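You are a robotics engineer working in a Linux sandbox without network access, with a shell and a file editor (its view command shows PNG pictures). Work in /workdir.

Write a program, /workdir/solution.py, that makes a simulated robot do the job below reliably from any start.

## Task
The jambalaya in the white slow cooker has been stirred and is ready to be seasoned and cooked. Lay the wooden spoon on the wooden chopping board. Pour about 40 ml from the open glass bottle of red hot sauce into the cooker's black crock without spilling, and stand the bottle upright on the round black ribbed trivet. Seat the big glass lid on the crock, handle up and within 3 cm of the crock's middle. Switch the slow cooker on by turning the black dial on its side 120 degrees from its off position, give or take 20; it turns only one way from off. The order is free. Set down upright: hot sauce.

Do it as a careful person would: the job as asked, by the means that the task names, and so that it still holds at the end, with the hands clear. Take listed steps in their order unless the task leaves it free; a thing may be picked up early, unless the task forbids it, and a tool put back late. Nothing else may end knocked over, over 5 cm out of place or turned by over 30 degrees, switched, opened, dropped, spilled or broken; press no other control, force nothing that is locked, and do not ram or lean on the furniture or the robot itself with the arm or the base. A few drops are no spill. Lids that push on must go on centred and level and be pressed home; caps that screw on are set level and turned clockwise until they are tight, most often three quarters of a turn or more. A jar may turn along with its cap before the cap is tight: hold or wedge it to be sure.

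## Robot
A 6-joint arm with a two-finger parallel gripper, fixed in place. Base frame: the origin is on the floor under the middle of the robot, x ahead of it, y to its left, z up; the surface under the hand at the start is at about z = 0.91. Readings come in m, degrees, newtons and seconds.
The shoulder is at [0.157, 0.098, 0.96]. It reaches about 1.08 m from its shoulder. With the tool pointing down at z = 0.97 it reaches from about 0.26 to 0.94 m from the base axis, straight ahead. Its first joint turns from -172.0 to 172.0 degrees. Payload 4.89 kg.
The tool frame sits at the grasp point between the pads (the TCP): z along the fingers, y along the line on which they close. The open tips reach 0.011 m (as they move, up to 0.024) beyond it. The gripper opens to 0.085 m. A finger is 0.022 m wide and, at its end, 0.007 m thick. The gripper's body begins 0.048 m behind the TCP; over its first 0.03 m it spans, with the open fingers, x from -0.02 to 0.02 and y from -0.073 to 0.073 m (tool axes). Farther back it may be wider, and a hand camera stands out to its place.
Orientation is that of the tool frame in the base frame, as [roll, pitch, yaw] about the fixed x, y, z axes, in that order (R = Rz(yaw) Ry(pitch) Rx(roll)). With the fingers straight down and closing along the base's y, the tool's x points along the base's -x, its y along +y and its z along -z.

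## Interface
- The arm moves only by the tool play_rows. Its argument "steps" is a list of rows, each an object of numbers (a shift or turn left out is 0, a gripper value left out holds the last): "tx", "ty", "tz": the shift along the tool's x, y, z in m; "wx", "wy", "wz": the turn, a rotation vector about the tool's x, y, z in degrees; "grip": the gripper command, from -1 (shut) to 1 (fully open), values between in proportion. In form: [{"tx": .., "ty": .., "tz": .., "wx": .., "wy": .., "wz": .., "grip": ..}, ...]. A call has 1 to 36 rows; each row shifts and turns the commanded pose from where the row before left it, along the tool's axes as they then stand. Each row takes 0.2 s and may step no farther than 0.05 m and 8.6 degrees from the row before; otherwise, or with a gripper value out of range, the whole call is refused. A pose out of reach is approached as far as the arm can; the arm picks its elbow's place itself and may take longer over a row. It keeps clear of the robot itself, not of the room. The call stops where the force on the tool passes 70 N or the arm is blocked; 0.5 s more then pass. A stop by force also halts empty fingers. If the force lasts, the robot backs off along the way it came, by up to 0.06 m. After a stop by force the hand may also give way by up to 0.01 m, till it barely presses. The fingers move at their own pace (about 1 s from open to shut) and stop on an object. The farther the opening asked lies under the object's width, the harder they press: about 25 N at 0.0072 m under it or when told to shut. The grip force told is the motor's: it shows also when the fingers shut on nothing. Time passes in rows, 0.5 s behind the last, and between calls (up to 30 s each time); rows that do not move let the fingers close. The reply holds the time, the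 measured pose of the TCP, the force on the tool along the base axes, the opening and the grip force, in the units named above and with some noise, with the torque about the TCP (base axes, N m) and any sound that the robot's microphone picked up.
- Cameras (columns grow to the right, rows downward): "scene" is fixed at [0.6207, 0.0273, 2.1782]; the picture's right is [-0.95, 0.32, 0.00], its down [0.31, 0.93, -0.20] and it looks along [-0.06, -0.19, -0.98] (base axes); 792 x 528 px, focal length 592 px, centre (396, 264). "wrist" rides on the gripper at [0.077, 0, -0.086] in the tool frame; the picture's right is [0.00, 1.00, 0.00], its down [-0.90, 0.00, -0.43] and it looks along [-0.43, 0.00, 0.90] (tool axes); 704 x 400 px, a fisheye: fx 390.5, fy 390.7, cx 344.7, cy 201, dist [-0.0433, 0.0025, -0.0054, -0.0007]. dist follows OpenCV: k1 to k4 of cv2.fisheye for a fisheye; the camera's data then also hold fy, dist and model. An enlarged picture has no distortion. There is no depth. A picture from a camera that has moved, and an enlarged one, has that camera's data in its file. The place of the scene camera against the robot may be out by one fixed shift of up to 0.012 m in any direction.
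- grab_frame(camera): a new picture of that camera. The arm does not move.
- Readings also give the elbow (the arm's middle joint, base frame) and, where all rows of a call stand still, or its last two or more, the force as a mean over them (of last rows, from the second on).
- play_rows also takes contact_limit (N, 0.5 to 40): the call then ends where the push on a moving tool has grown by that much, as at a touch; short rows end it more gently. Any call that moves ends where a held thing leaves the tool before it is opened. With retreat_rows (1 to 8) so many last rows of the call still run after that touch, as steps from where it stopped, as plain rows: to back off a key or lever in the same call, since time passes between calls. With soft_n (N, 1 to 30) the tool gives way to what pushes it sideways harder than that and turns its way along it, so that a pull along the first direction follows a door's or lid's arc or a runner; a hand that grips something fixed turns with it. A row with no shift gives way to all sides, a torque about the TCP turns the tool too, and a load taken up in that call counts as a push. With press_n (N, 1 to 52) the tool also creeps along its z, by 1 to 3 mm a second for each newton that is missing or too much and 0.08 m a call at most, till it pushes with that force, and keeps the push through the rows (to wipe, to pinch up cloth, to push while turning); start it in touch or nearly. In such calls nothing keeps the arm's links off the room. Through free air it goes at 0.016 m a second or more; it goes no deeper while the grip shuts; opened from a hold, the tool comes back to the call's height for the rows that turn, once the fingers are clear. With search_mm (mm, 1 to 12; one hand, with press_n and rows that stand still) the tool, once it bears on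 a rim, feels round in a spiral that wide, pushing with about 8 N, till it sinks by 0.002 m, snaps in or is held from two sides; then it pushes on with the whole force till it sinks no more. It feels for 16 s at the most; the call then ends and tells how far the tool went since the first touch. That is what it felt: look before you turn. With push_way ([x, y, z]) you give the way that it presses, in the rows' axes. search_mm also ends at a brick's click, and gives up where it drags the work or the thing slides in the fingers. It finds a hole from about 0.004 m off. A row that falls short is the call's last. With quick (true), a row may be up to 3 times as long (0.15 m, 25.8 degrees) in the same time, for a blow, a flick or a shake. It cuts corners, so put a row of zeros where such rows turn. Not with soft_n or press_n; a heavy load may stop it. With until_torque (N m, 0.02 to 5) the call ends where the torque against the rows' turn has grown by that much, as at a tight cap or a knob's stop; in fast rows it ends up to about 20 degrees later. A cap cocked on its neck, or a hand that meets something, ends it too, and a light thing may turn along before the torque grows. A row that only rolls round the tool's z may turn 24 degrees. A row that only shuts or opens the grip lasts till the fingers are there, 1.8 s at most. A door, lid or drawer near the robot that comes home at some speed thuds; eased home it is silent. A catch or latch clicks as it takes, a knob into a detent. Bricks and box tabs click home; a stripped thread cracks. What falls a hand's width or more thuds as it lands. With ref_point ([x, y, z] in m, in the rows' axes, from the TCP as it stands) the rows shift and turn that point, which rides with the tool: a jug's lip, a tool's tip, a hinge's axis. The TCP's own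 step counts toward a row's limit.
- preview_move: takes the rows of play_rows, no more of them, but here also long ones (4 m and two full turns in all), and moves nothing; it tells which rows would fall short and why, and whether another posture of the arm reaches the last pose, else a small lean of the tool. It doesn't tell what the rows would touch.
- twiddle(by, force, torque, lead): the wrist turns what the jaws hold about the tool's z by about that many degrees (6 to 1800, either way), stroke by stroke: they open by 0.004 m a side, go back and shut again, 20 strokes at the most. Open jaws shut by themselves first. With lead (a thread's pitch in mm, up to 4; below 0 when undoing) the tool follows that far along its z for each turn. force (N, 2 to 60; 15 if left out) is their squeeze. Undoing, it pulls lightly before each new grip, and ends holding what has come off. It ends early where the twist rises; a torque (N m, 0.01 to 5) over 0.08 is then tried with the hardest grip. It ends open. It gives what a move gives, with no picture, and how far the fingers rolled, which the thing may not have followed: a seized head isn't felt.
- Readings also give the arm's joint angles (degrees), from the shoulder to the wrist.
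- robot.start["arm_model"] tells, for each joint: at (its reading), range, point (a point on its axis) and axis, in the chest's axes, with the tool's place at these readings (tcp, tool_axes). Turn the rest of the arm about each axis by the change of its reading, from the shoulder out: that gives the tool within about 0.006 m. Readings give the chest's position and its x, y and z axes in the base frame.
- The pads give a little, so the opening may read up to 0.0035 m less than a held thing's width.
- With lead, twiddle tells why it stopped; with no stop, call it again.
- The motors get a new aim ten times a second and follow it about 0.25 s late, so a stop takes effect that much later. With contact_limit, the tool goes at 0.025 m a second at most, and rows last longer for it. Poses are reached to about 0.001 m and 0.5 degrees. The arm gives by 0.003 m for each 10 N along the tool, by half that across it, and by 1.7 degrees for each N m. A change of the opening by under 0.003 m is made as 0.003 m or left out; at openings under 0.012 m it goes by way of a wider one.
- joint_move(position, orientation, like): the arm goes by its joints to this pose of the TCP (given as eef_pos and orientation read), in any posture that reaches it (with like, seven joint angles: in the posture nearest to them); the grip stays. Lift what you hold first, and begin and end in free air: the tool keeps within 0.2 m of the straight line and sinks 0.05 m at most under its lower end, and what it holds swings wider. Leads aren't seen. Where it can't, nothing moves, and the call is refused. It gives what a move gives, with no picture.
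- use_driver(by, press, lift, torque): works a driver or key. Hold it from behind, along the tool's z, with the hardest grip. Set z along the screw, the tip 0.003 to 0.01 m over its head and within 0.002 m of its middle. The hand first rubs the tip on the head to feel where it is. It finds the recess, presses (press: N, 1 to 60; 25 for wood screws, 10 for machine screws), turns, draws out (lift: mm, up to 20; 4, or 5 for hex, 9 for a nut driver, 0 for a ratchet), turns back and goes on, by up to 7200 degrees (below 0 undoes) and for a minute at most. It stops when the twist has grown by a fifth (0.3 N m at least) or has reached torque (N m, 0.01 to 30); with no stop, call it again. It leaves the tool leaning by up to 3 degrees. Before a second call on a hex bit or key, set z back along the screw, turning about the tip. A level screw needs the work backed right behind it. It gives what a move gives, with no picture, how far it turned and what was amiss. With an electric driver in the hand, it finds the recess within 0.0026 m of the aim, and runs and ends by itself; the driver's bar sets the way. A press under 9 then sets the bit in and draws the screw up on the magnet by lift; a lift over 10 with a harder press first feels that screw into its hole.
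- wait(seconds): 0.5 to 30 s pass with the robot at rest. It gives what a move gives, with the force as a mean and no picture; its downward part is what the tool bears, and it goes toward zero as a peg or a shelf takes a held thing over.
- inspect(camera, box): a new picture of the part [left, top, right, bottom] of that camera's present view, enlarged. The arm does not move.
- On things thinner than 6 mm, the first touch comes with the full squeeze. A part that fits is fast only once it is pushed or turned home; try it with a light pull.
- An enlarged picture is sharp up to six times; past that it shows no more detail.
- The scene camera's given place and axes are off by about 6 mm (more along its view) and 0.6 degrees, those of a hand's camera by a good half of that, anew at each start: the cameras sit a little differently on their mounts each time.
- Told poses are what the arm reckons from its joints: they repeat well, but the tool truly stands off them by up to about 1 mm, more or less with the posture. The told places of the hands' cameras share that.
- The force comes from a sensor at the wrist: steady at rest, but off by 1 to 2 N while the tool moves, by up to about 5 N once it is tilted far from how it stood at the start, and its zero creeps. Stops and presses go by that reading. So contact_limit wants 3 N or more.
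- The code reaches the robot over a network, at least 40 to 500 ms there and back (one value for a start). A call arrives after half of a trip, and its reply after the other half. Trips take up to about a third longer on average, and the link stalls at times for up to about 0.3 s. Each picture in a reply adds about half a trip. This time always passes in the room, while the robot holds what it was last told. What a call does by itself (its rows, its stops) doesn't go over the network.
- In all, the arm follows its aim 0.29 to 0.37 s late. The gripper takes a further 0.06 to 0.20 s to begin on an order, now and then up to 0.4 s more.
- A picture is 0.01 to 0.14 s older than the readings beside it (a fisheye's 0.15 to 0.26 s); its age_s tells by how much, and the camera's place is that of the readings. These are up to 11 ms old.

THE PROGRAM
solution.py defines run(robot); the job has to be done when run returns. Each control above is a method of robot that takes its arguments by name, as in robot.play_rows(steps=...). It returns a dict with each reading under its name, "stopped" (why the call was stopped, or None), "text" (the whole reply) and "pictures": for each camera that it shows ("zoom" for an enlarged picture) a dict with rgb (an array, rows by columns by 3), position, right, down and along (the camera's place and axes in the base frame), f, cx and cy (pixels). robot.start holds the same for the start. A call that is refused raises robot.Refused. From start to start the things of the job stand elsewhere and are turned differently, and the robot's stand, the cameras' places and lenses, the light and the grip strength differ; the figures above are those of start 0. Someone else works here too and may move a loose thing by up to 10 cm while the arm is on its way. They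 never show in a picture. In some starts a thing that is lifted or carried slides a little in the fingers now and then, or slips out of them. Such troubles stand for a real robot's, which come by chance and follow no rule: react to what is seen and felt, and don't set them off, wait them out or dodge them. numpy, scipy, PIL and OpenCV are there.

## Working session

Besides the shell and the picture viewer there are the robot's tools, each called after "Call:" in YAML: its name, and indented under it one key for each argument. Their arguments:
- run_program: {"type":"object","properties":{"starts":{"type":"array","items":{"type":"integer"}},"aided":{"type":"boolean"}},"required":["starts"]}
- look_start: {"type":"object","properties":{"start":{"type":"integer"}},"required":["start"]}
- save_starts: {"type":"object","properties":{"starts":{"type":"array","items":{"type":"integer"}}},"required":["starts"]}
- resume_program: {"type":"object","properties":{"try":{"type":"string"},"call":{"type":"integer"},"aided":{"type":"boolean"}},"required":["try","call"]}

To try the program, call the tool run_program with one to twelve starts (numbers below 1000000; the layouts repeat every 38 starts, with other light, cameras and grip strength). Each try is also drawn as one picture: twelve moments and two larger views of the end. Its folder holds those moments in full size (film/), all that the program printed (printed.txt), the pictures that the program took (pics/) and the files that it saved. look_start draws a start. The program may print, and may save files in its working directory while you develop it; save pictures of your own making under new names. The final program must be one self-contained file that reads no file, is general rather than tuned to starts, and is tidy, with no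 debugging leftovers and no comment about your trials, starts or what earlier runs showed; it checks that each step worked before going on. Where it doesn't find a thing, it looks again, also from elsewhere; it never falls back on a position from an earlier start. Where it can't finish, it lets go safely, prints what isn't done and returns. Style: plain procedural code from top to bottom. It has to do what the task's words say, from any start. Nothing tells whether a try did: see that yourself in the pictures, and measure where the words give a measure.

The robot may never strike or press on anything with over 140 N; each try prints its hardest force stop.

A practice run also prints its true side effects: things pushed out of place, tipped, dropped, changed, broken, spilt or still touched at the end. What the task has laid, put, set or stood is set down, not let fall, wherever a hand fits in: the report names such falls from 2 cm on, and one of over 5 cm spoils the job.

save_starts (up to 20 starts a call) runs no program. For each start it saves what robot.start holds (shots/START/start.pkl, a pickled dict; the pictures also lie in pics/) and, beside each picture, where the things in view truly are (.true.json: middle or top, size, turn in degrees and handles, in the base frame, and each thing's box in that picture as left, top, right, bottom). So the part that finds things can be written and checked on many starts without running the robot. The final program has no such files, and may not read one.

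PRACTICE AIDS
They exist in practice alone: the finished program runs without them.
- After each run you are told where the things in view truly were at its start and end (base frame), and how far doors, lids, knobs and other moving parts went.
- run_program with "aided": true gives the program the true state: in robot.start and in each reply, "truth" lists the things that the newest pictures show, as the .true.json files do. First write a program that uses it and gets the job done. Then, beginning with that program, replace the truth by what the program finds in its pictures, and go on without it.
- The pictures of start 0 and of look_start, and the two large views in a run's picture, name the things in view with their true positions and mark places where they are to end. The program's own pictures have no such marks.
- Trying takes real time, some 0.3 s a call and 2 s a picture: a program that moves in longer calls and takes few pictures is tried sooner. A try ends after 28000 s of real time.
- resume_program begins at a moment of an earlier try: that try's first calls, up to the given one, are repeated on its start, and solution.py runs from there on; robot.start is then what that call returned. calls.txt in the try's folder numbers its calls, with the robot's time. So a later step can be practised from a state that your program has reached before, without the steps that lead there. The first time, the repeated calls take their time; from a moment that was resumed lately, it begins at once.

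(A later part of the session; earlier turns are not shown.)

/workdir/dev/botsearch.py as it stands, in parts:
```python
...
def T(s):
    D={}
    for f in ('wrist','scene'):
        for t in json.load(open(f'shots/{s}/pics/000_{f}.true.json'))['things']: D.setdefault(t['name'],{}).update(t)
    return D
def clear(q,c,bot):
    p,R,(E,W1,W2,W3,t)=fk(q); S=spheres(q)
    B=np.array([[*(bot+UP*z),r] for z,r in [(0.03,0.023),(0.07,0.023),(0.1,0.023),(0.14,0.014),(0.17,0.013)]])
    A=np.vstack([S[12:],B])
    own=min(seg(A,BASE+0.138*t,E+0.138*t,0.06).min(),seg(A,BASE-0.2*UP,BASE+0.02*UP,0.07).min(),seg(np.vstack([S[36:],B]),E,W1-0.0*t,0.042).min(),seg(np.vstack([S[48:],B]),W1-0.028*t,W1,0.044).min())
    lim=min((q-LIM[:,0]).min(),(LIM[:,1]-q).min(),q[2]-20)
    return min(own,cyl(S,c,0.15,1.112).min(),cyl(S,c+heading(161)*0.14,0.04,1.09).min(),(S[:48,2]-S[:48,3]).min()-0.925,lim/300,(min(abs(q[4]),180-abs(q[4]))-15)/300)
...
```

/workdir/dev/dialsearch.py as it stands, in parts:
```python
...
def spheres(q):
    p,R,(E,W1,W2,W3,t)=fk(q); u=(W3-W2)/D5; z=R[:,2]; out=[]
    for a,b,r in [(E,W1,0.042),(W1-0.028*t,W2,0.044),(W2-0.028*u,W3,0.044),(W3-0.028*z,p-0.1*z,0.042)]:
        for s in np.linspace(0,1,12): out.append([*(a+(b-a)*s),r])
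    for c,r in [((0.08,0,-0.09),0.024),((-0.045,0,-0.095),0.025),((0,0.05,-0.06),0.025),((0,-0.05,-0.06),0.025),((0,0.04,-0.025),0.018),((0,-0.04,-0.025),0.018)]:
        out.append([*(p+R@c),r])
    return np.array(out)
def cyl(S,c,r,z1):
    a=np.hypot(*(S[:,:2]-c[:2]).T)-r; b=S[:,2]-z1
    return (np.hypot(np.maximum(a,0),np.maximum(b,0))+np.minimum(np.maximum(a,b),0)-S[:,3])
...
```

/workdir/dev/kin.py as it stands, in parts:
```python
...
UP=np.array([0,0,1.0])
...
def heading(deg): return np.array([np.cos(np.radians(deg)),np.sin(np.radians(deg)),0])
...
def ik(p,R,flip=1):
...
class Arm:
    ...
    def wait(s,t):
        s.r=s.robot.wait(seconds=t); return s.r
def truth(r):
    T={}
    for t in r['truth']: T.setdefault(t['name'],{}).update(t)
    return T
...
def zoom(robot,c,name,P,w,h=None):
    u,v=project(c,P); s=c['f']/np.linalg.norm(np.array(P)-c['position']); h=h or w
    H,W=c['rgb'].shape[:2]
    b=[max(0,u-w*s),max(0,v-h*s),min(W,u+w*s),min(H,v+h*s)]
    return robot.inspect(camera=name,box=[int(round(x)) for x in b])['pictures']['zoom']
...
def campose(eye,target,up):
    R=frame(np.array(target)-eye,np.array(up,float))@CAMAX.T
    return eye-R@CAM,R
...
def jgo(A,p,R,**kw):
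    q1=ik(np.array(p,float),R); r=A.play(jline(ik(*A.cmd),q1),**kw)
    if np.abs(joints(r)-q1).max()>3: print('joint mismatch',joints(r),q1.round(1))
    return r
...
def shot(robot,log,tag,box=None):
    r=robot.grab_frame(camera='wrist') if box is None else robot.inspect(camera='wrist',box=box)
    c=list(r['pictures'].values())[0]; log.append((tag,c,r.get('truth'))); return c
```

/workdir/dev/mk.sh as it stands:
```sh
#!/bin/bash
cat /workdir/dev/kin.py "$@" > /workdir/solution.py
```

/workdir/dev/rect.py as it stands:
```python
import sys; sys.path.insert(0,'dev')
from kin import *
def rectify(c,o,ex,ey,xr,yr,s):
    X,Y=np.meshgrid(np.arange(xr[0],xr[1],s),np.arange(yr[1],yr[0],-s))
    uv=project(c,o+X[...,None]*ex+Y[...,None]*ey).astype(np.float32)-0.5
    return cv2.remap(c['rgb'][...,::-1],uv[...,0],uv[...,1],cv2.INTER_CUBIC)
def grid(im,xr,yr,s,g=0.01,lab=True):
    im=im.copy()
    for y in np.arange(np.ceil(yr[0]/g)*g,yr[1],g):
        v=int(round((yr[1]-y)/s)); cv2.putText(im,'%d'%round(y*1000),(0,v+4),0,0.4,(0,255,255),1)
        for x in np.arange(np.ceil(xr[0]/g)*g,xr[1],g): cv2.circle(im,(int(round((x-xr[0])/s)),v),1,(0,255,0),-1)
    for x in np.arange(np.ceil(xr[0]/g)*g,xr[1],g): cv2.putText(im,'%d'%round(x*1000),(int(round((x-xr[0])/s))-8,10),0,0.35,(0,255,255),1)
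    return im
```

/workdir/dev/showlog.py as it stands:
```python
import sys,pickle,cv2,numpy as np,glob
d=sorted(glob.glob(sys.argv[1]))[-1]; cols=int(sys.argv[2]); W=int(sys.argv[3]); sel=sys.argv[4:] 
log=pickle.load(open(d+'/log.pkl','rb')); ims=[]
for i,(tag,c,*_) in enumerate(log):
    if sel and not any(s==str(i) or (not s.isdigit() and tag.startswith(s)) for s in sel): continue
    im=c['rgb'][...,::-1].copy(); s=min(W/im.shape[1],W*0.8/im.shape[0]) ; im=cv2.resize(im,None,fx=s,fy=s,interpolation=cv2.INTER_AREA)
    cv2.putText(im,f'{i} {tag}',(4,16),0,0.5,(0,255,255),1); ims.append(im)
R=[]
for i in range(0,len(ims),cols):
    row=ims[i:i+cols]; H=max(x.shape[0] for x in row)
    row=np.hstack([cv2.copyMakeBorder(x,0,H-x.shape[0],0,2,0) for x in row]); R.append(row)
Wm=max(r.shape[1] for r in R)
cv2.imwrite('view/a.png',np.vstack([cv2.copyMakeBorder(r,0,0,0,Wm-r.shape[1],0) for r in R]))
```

View /workdir/view/a.png

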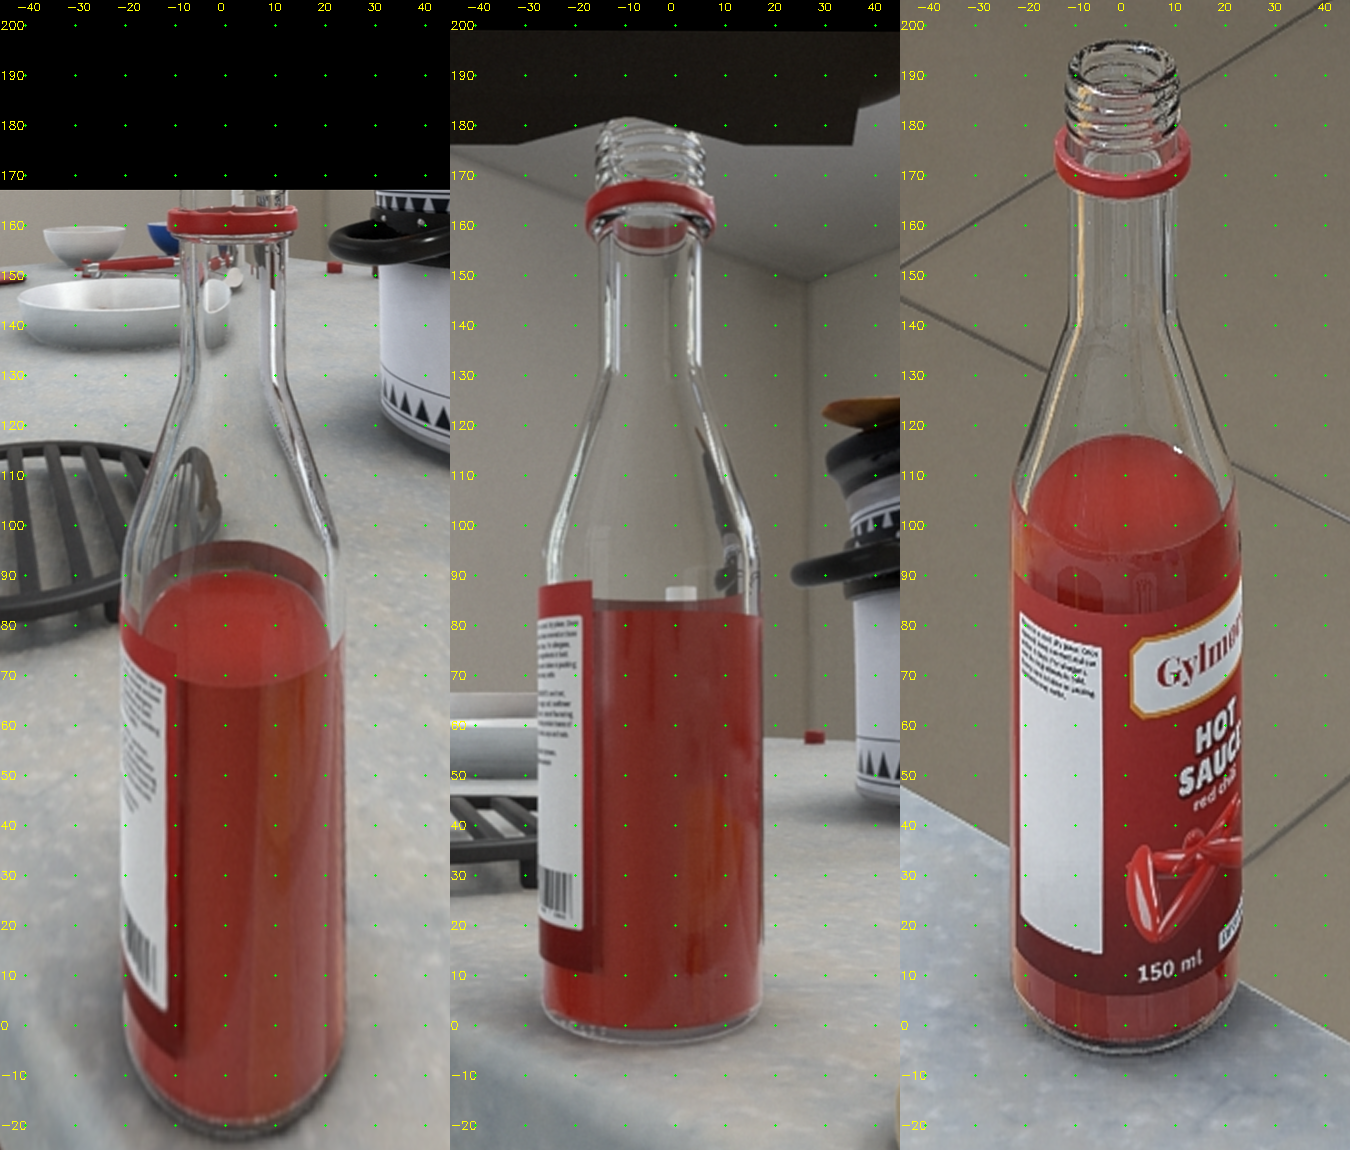

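```bash
cd /workdir; cat > dev/e4.py <<'E'
def look(A,log,tag,eye,target,up,w):
    p,R=campose(np.array(eye,float),np.array(target,float),up)
    if ik(p,R) is None: print('unreach',tag); return
    print(tag,ik(p,R).round()); jgo(A,p,R); A.wait(0.5); c=shot(A.robot,log,tag)
    log.append((tag+'z',zoom(A.robot,c,'wrist',target,w),None))
def run(robot):
    A=Arm(robot); T=truth(robot.start); log=[]
    c=np.array(T['stoneware crock']['centre']); c[2]=1.11
    l=np.array(T['glass lid']['centre']); ly=T['glass lid']['yaw']; d=np.array(T['heat dial']['centre']); n=heading(71)
    home=A.cmd
    look(A,log,'crock',c+[-0.1,0.03,0.3],c,[-1,0,0],0.17)
    look(A,log,'dialtop',d+n*0.05+UP*0.36,d,n,0.06)
    look(A,log,'dial45',d+n*0.17+[-0.07,0,0.2],d,n,0.06)
    look(A,log,'dialside',d+heading(140)*0.25+UP*0.12,d,-UP,0.06)
    jgo(A,[0.45,0.1,1.3],home[1])
    look(A,log,'lidtop',l+[-0.01,0,0.3],l,[-1,0,0],0.13)
    look(A,log,'lidbar',l-heading(ly)*0.17+UP*0.14,l,-UP,0.06)
    jgo(A,[0.45,0.1,1.3],home[1])
    look(A,log,'lidside',l+heading(ly+90)*0.17+UP*0.17,l,-UP,0.06)
    jgo(A,[0.45,0.1,1.3],home[1])
    pickle.dump(log,open('log.pkl','wb'))
E
dev/mk.sh dev/e4.py; python3 - <<'E'
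import sys; sys.path.insert(0,'/workdir/dev')
from botsearch import *
T0=T(0); c=np.array(T0['stoneware crock']['centre']); c[2]=1.11
l=np.array(T0['glass lid']['centre']); ly=87; d=np.array(T0['heat dial']['centre']); n=heading(71)
for a in [(c+[-0.1,0.03,0.3],c,[-1,0,0]),(d+n*0.05+UP*0.36,d,n),(d+n*0.17+[-0.07,0,0.2],d,n),(d+heading(140)*0.25+UP*0.12,d,-UP),(l+[-0.01,0,0.3],l,[-1,0,0]),(l-heading(ly)*0.17+UP*0.14,l,-UP),(l+heading(ly+90)*0.17+UP*0.17,l,-UP)]:
    p,R=campose(*a); q=ik(p,R); print(p.round(3),None if q is None else (q.round(),clear(q,c,np.array([5,5,5.])).round(3),cyl(spheres(q),c,0.15,1.12).min().round(3)))
E
```

```text
[ 0.716 -0.179  1.316] None
[ 0.795 -0.072  1.233] (array([-22.,  37.,  27.,  64.,  72.,  87.]), np.float64(0.025), np.float64(0.119))
[ 0.771 -0.006  1.109] (array([ -7.,  22.,  75., 113., 103., 102.]), np.float64(0.038), np.float64(0.034))
[0.69  0.013 1.079] (array([ -3.,   9., 106., 148., 112.,  31.]), np.float64(0.048), np.float64(0.048))
[0.42  0.212 1.139] (array([ 9.,  0., 87., 64., 86.,  9.]), np.float64(0.083), np.float64(0.307))
[0.391 0.148 1.044] (array([ -16.,  -26.,  126.,   94.,   66., -104.]), np.float64(0.076), np.float64(0.262))
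[0.325 0.216 1.064] (array([ 22., -33., 131., 116.,  98.,  24.]), np.float64(0.082), np.float64(0.403))
```

```bash
cd /workdir; sed -i 's/c+\[-0.1,0.03,0.3\]/c+[-0.14,0.04,0.27]/' dev/e4.py; dev/mk.sh dev/e4.py
```

```text
(no output)
```

Call:
run_program:
  starts: [0]
  aided: true

```text
start 0: the program ran to its end; ended at 52 s after 31 calls; force stops 0; side effects: none; picture: runs/010_start0/film.png
truly, at the start (base frame, m): bamboo spoon middle [0.73, -0.2, 1.113], turned 165.0 degrees; chopping board top [0.45, -0.59, 0.92], turned -93.0 degrees; hot sauce bottle middle [0.335, -0.331, 1.001], turned 172.0 degrees; stoneware crock middle [0.75, -0.2, 1.043], turned 161.0 degrees; trivet top [0.397, -0.107, 0.928], turned 66.0 degrees; glass lid middle [0.394, 0.212, 0.949], turned 87.0 degrees; crock rim top [0.75, -0.2, 1.097], turned -90.0 degrees; heat dial middle [0.794, -0.074, 0.978], turned to 0.0 degrees (shut 0.0, open 180.0); trivet middle [0.397, -0.107, 0.919], turned 66.0 degrees
truly, at the end (base frame, m): bamboo spoon middle [0.73, -0.2, 1.113], turned 165.0 degrees; chopping board top [0.45, -0.59, 0.92], turned -93.0 degrees; hot sauce bottle middle [0.335, -0.331, 1.001], turned 172.0 degrees; stoneware crock middle [0.75, -0.2, 1.043], turned 161.0 degrees; trivet top [0.397, -0.107, 0.928], turned 66.0 degrees; glass lid middle [0.394, 0.212, 0.949], turned 87.0 degrees; crock rim top [0.75, -0.2, 1.097], turned -90.0 degrees; heat dial middle [0.794, -0.074, 0.978], turned to 0.0 degrees (shut 0.0, open 180.0); trivet middle [0.397, -0.107, 0.919], turned 66.0 degrees
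truly, parts that move: heat dial turns from 0 (shut) to 180 (open) degrees: 0 at the start, 0 to 0 on the way, 0 at the end
crock [-25.  24.  38.  68.  97. -25.]
dialtop [-22.  37.  27.  64.  72.  87.]
dial45 [ -7.  22.  75. 113. 103. 102.]
dialside [ -3.   9. 106. 148. 112.  31.]
lidtop [ 9.  0. 87. 64. 86.  9.]
lidbar [ -16.  -26.  126.   94.   66. -104.]
lidside [ 22. -33. 131. 116.  98.  24.]
```

```bash
cd /workdir; python3 dev/showlog.py 'runs/010*' 4 500
```

```text
(no output)
```

View /workdir/view/a.png

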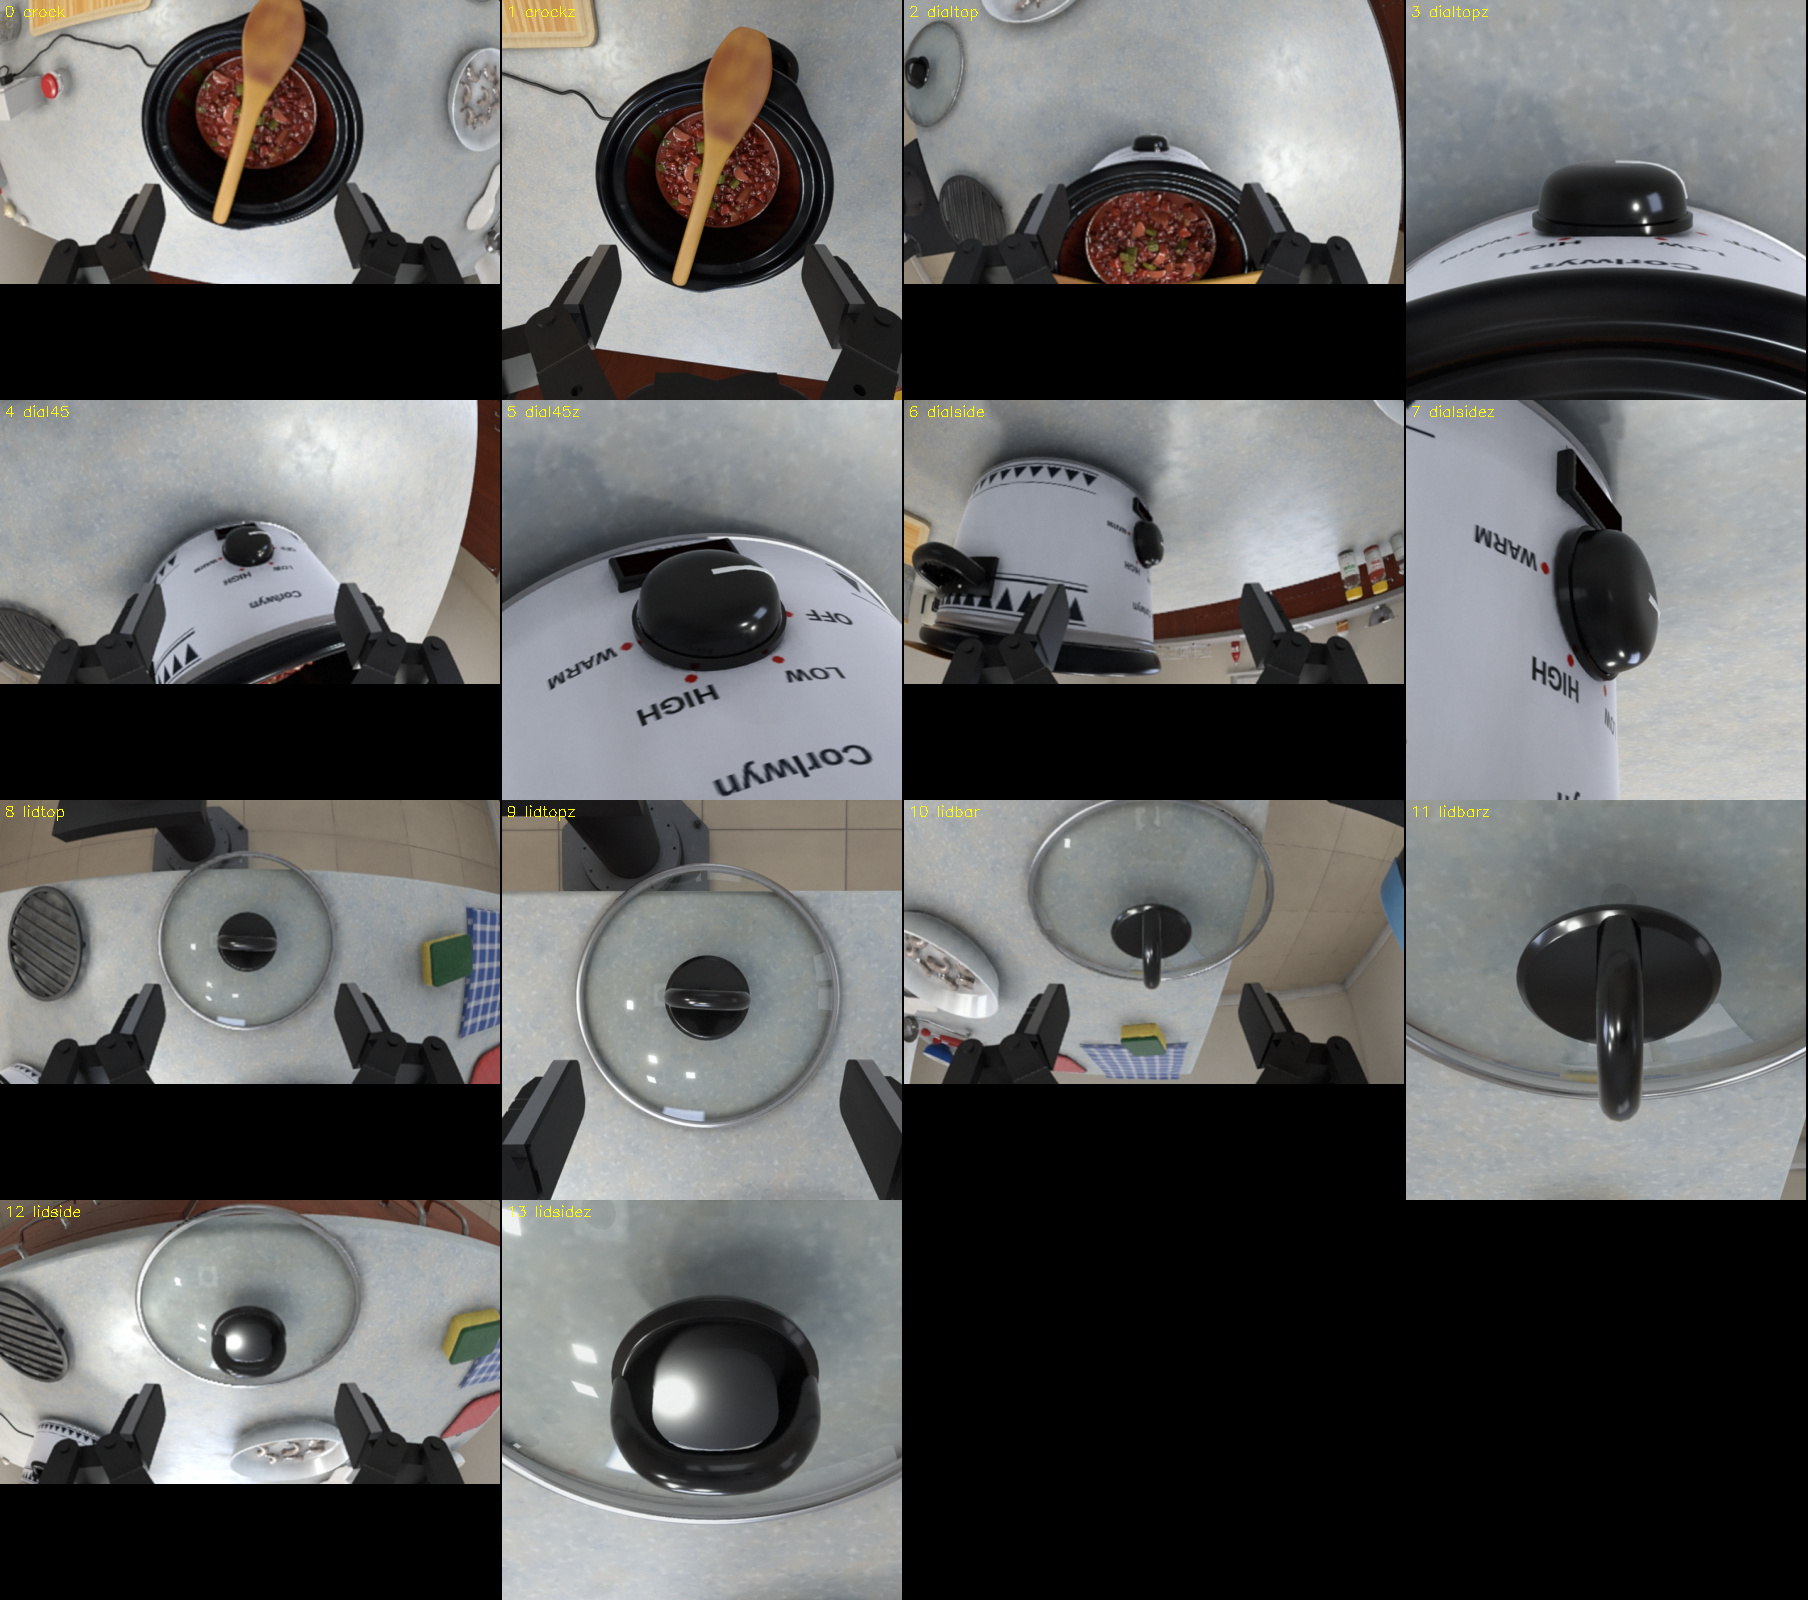

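```bash
cd /workdir; python3 - <<'E'
import sys; sys.path.insert(0,'/workdir/dev')
from rect import *
log=pickle.load(open('runs/010_start0/log.pkl','rb'))
C=np.array([0.75,-0.2,0]); n=heading(71); s=np.cross(n,UP); L=np.array([0.394,0.212,0.91])
def G(i,o,ex,ey,xr,yr,px,g=0.01): return grid(rectify(log[i][1],o,ex,ey,xr,yr,px),xr,yr,px,g)
a=G(3,C+UP*0.978,s,n,(-0.04,0.04),(0.11,0.16),0.00016,0.005)
b=G(13,L,heading(87),UP,(-0.05,0.05),(0.0,0.1),0.0002)
c=G(11,L,heading(-3),UP,(-0.05,0.05),(0.0,0.1),0.0002)
d=G(1,C+UP*1.11,heading(161),heading(251),(-0.19,0.19),(-0.16,0.16),0.0004,0.02)
e=G(5,C+UP*0.978+n*0.126,-s,UP,(-0.05,0.05),(-0.06,0.05),0.0002)
im=np.zeros((1360,1500,3),np.uint8)
def put(x,i,j): im[i:i+x.shape[0],j:j+x.shape[1]]=x[:1360-i,:1500-j]
put(a,0,0);put(b,0,500);put(c,0,1000);put(d,520,0);put(e,520,1000)
cv2.imwrite('view/a.png',im)
E
```

```text
(no output)
```

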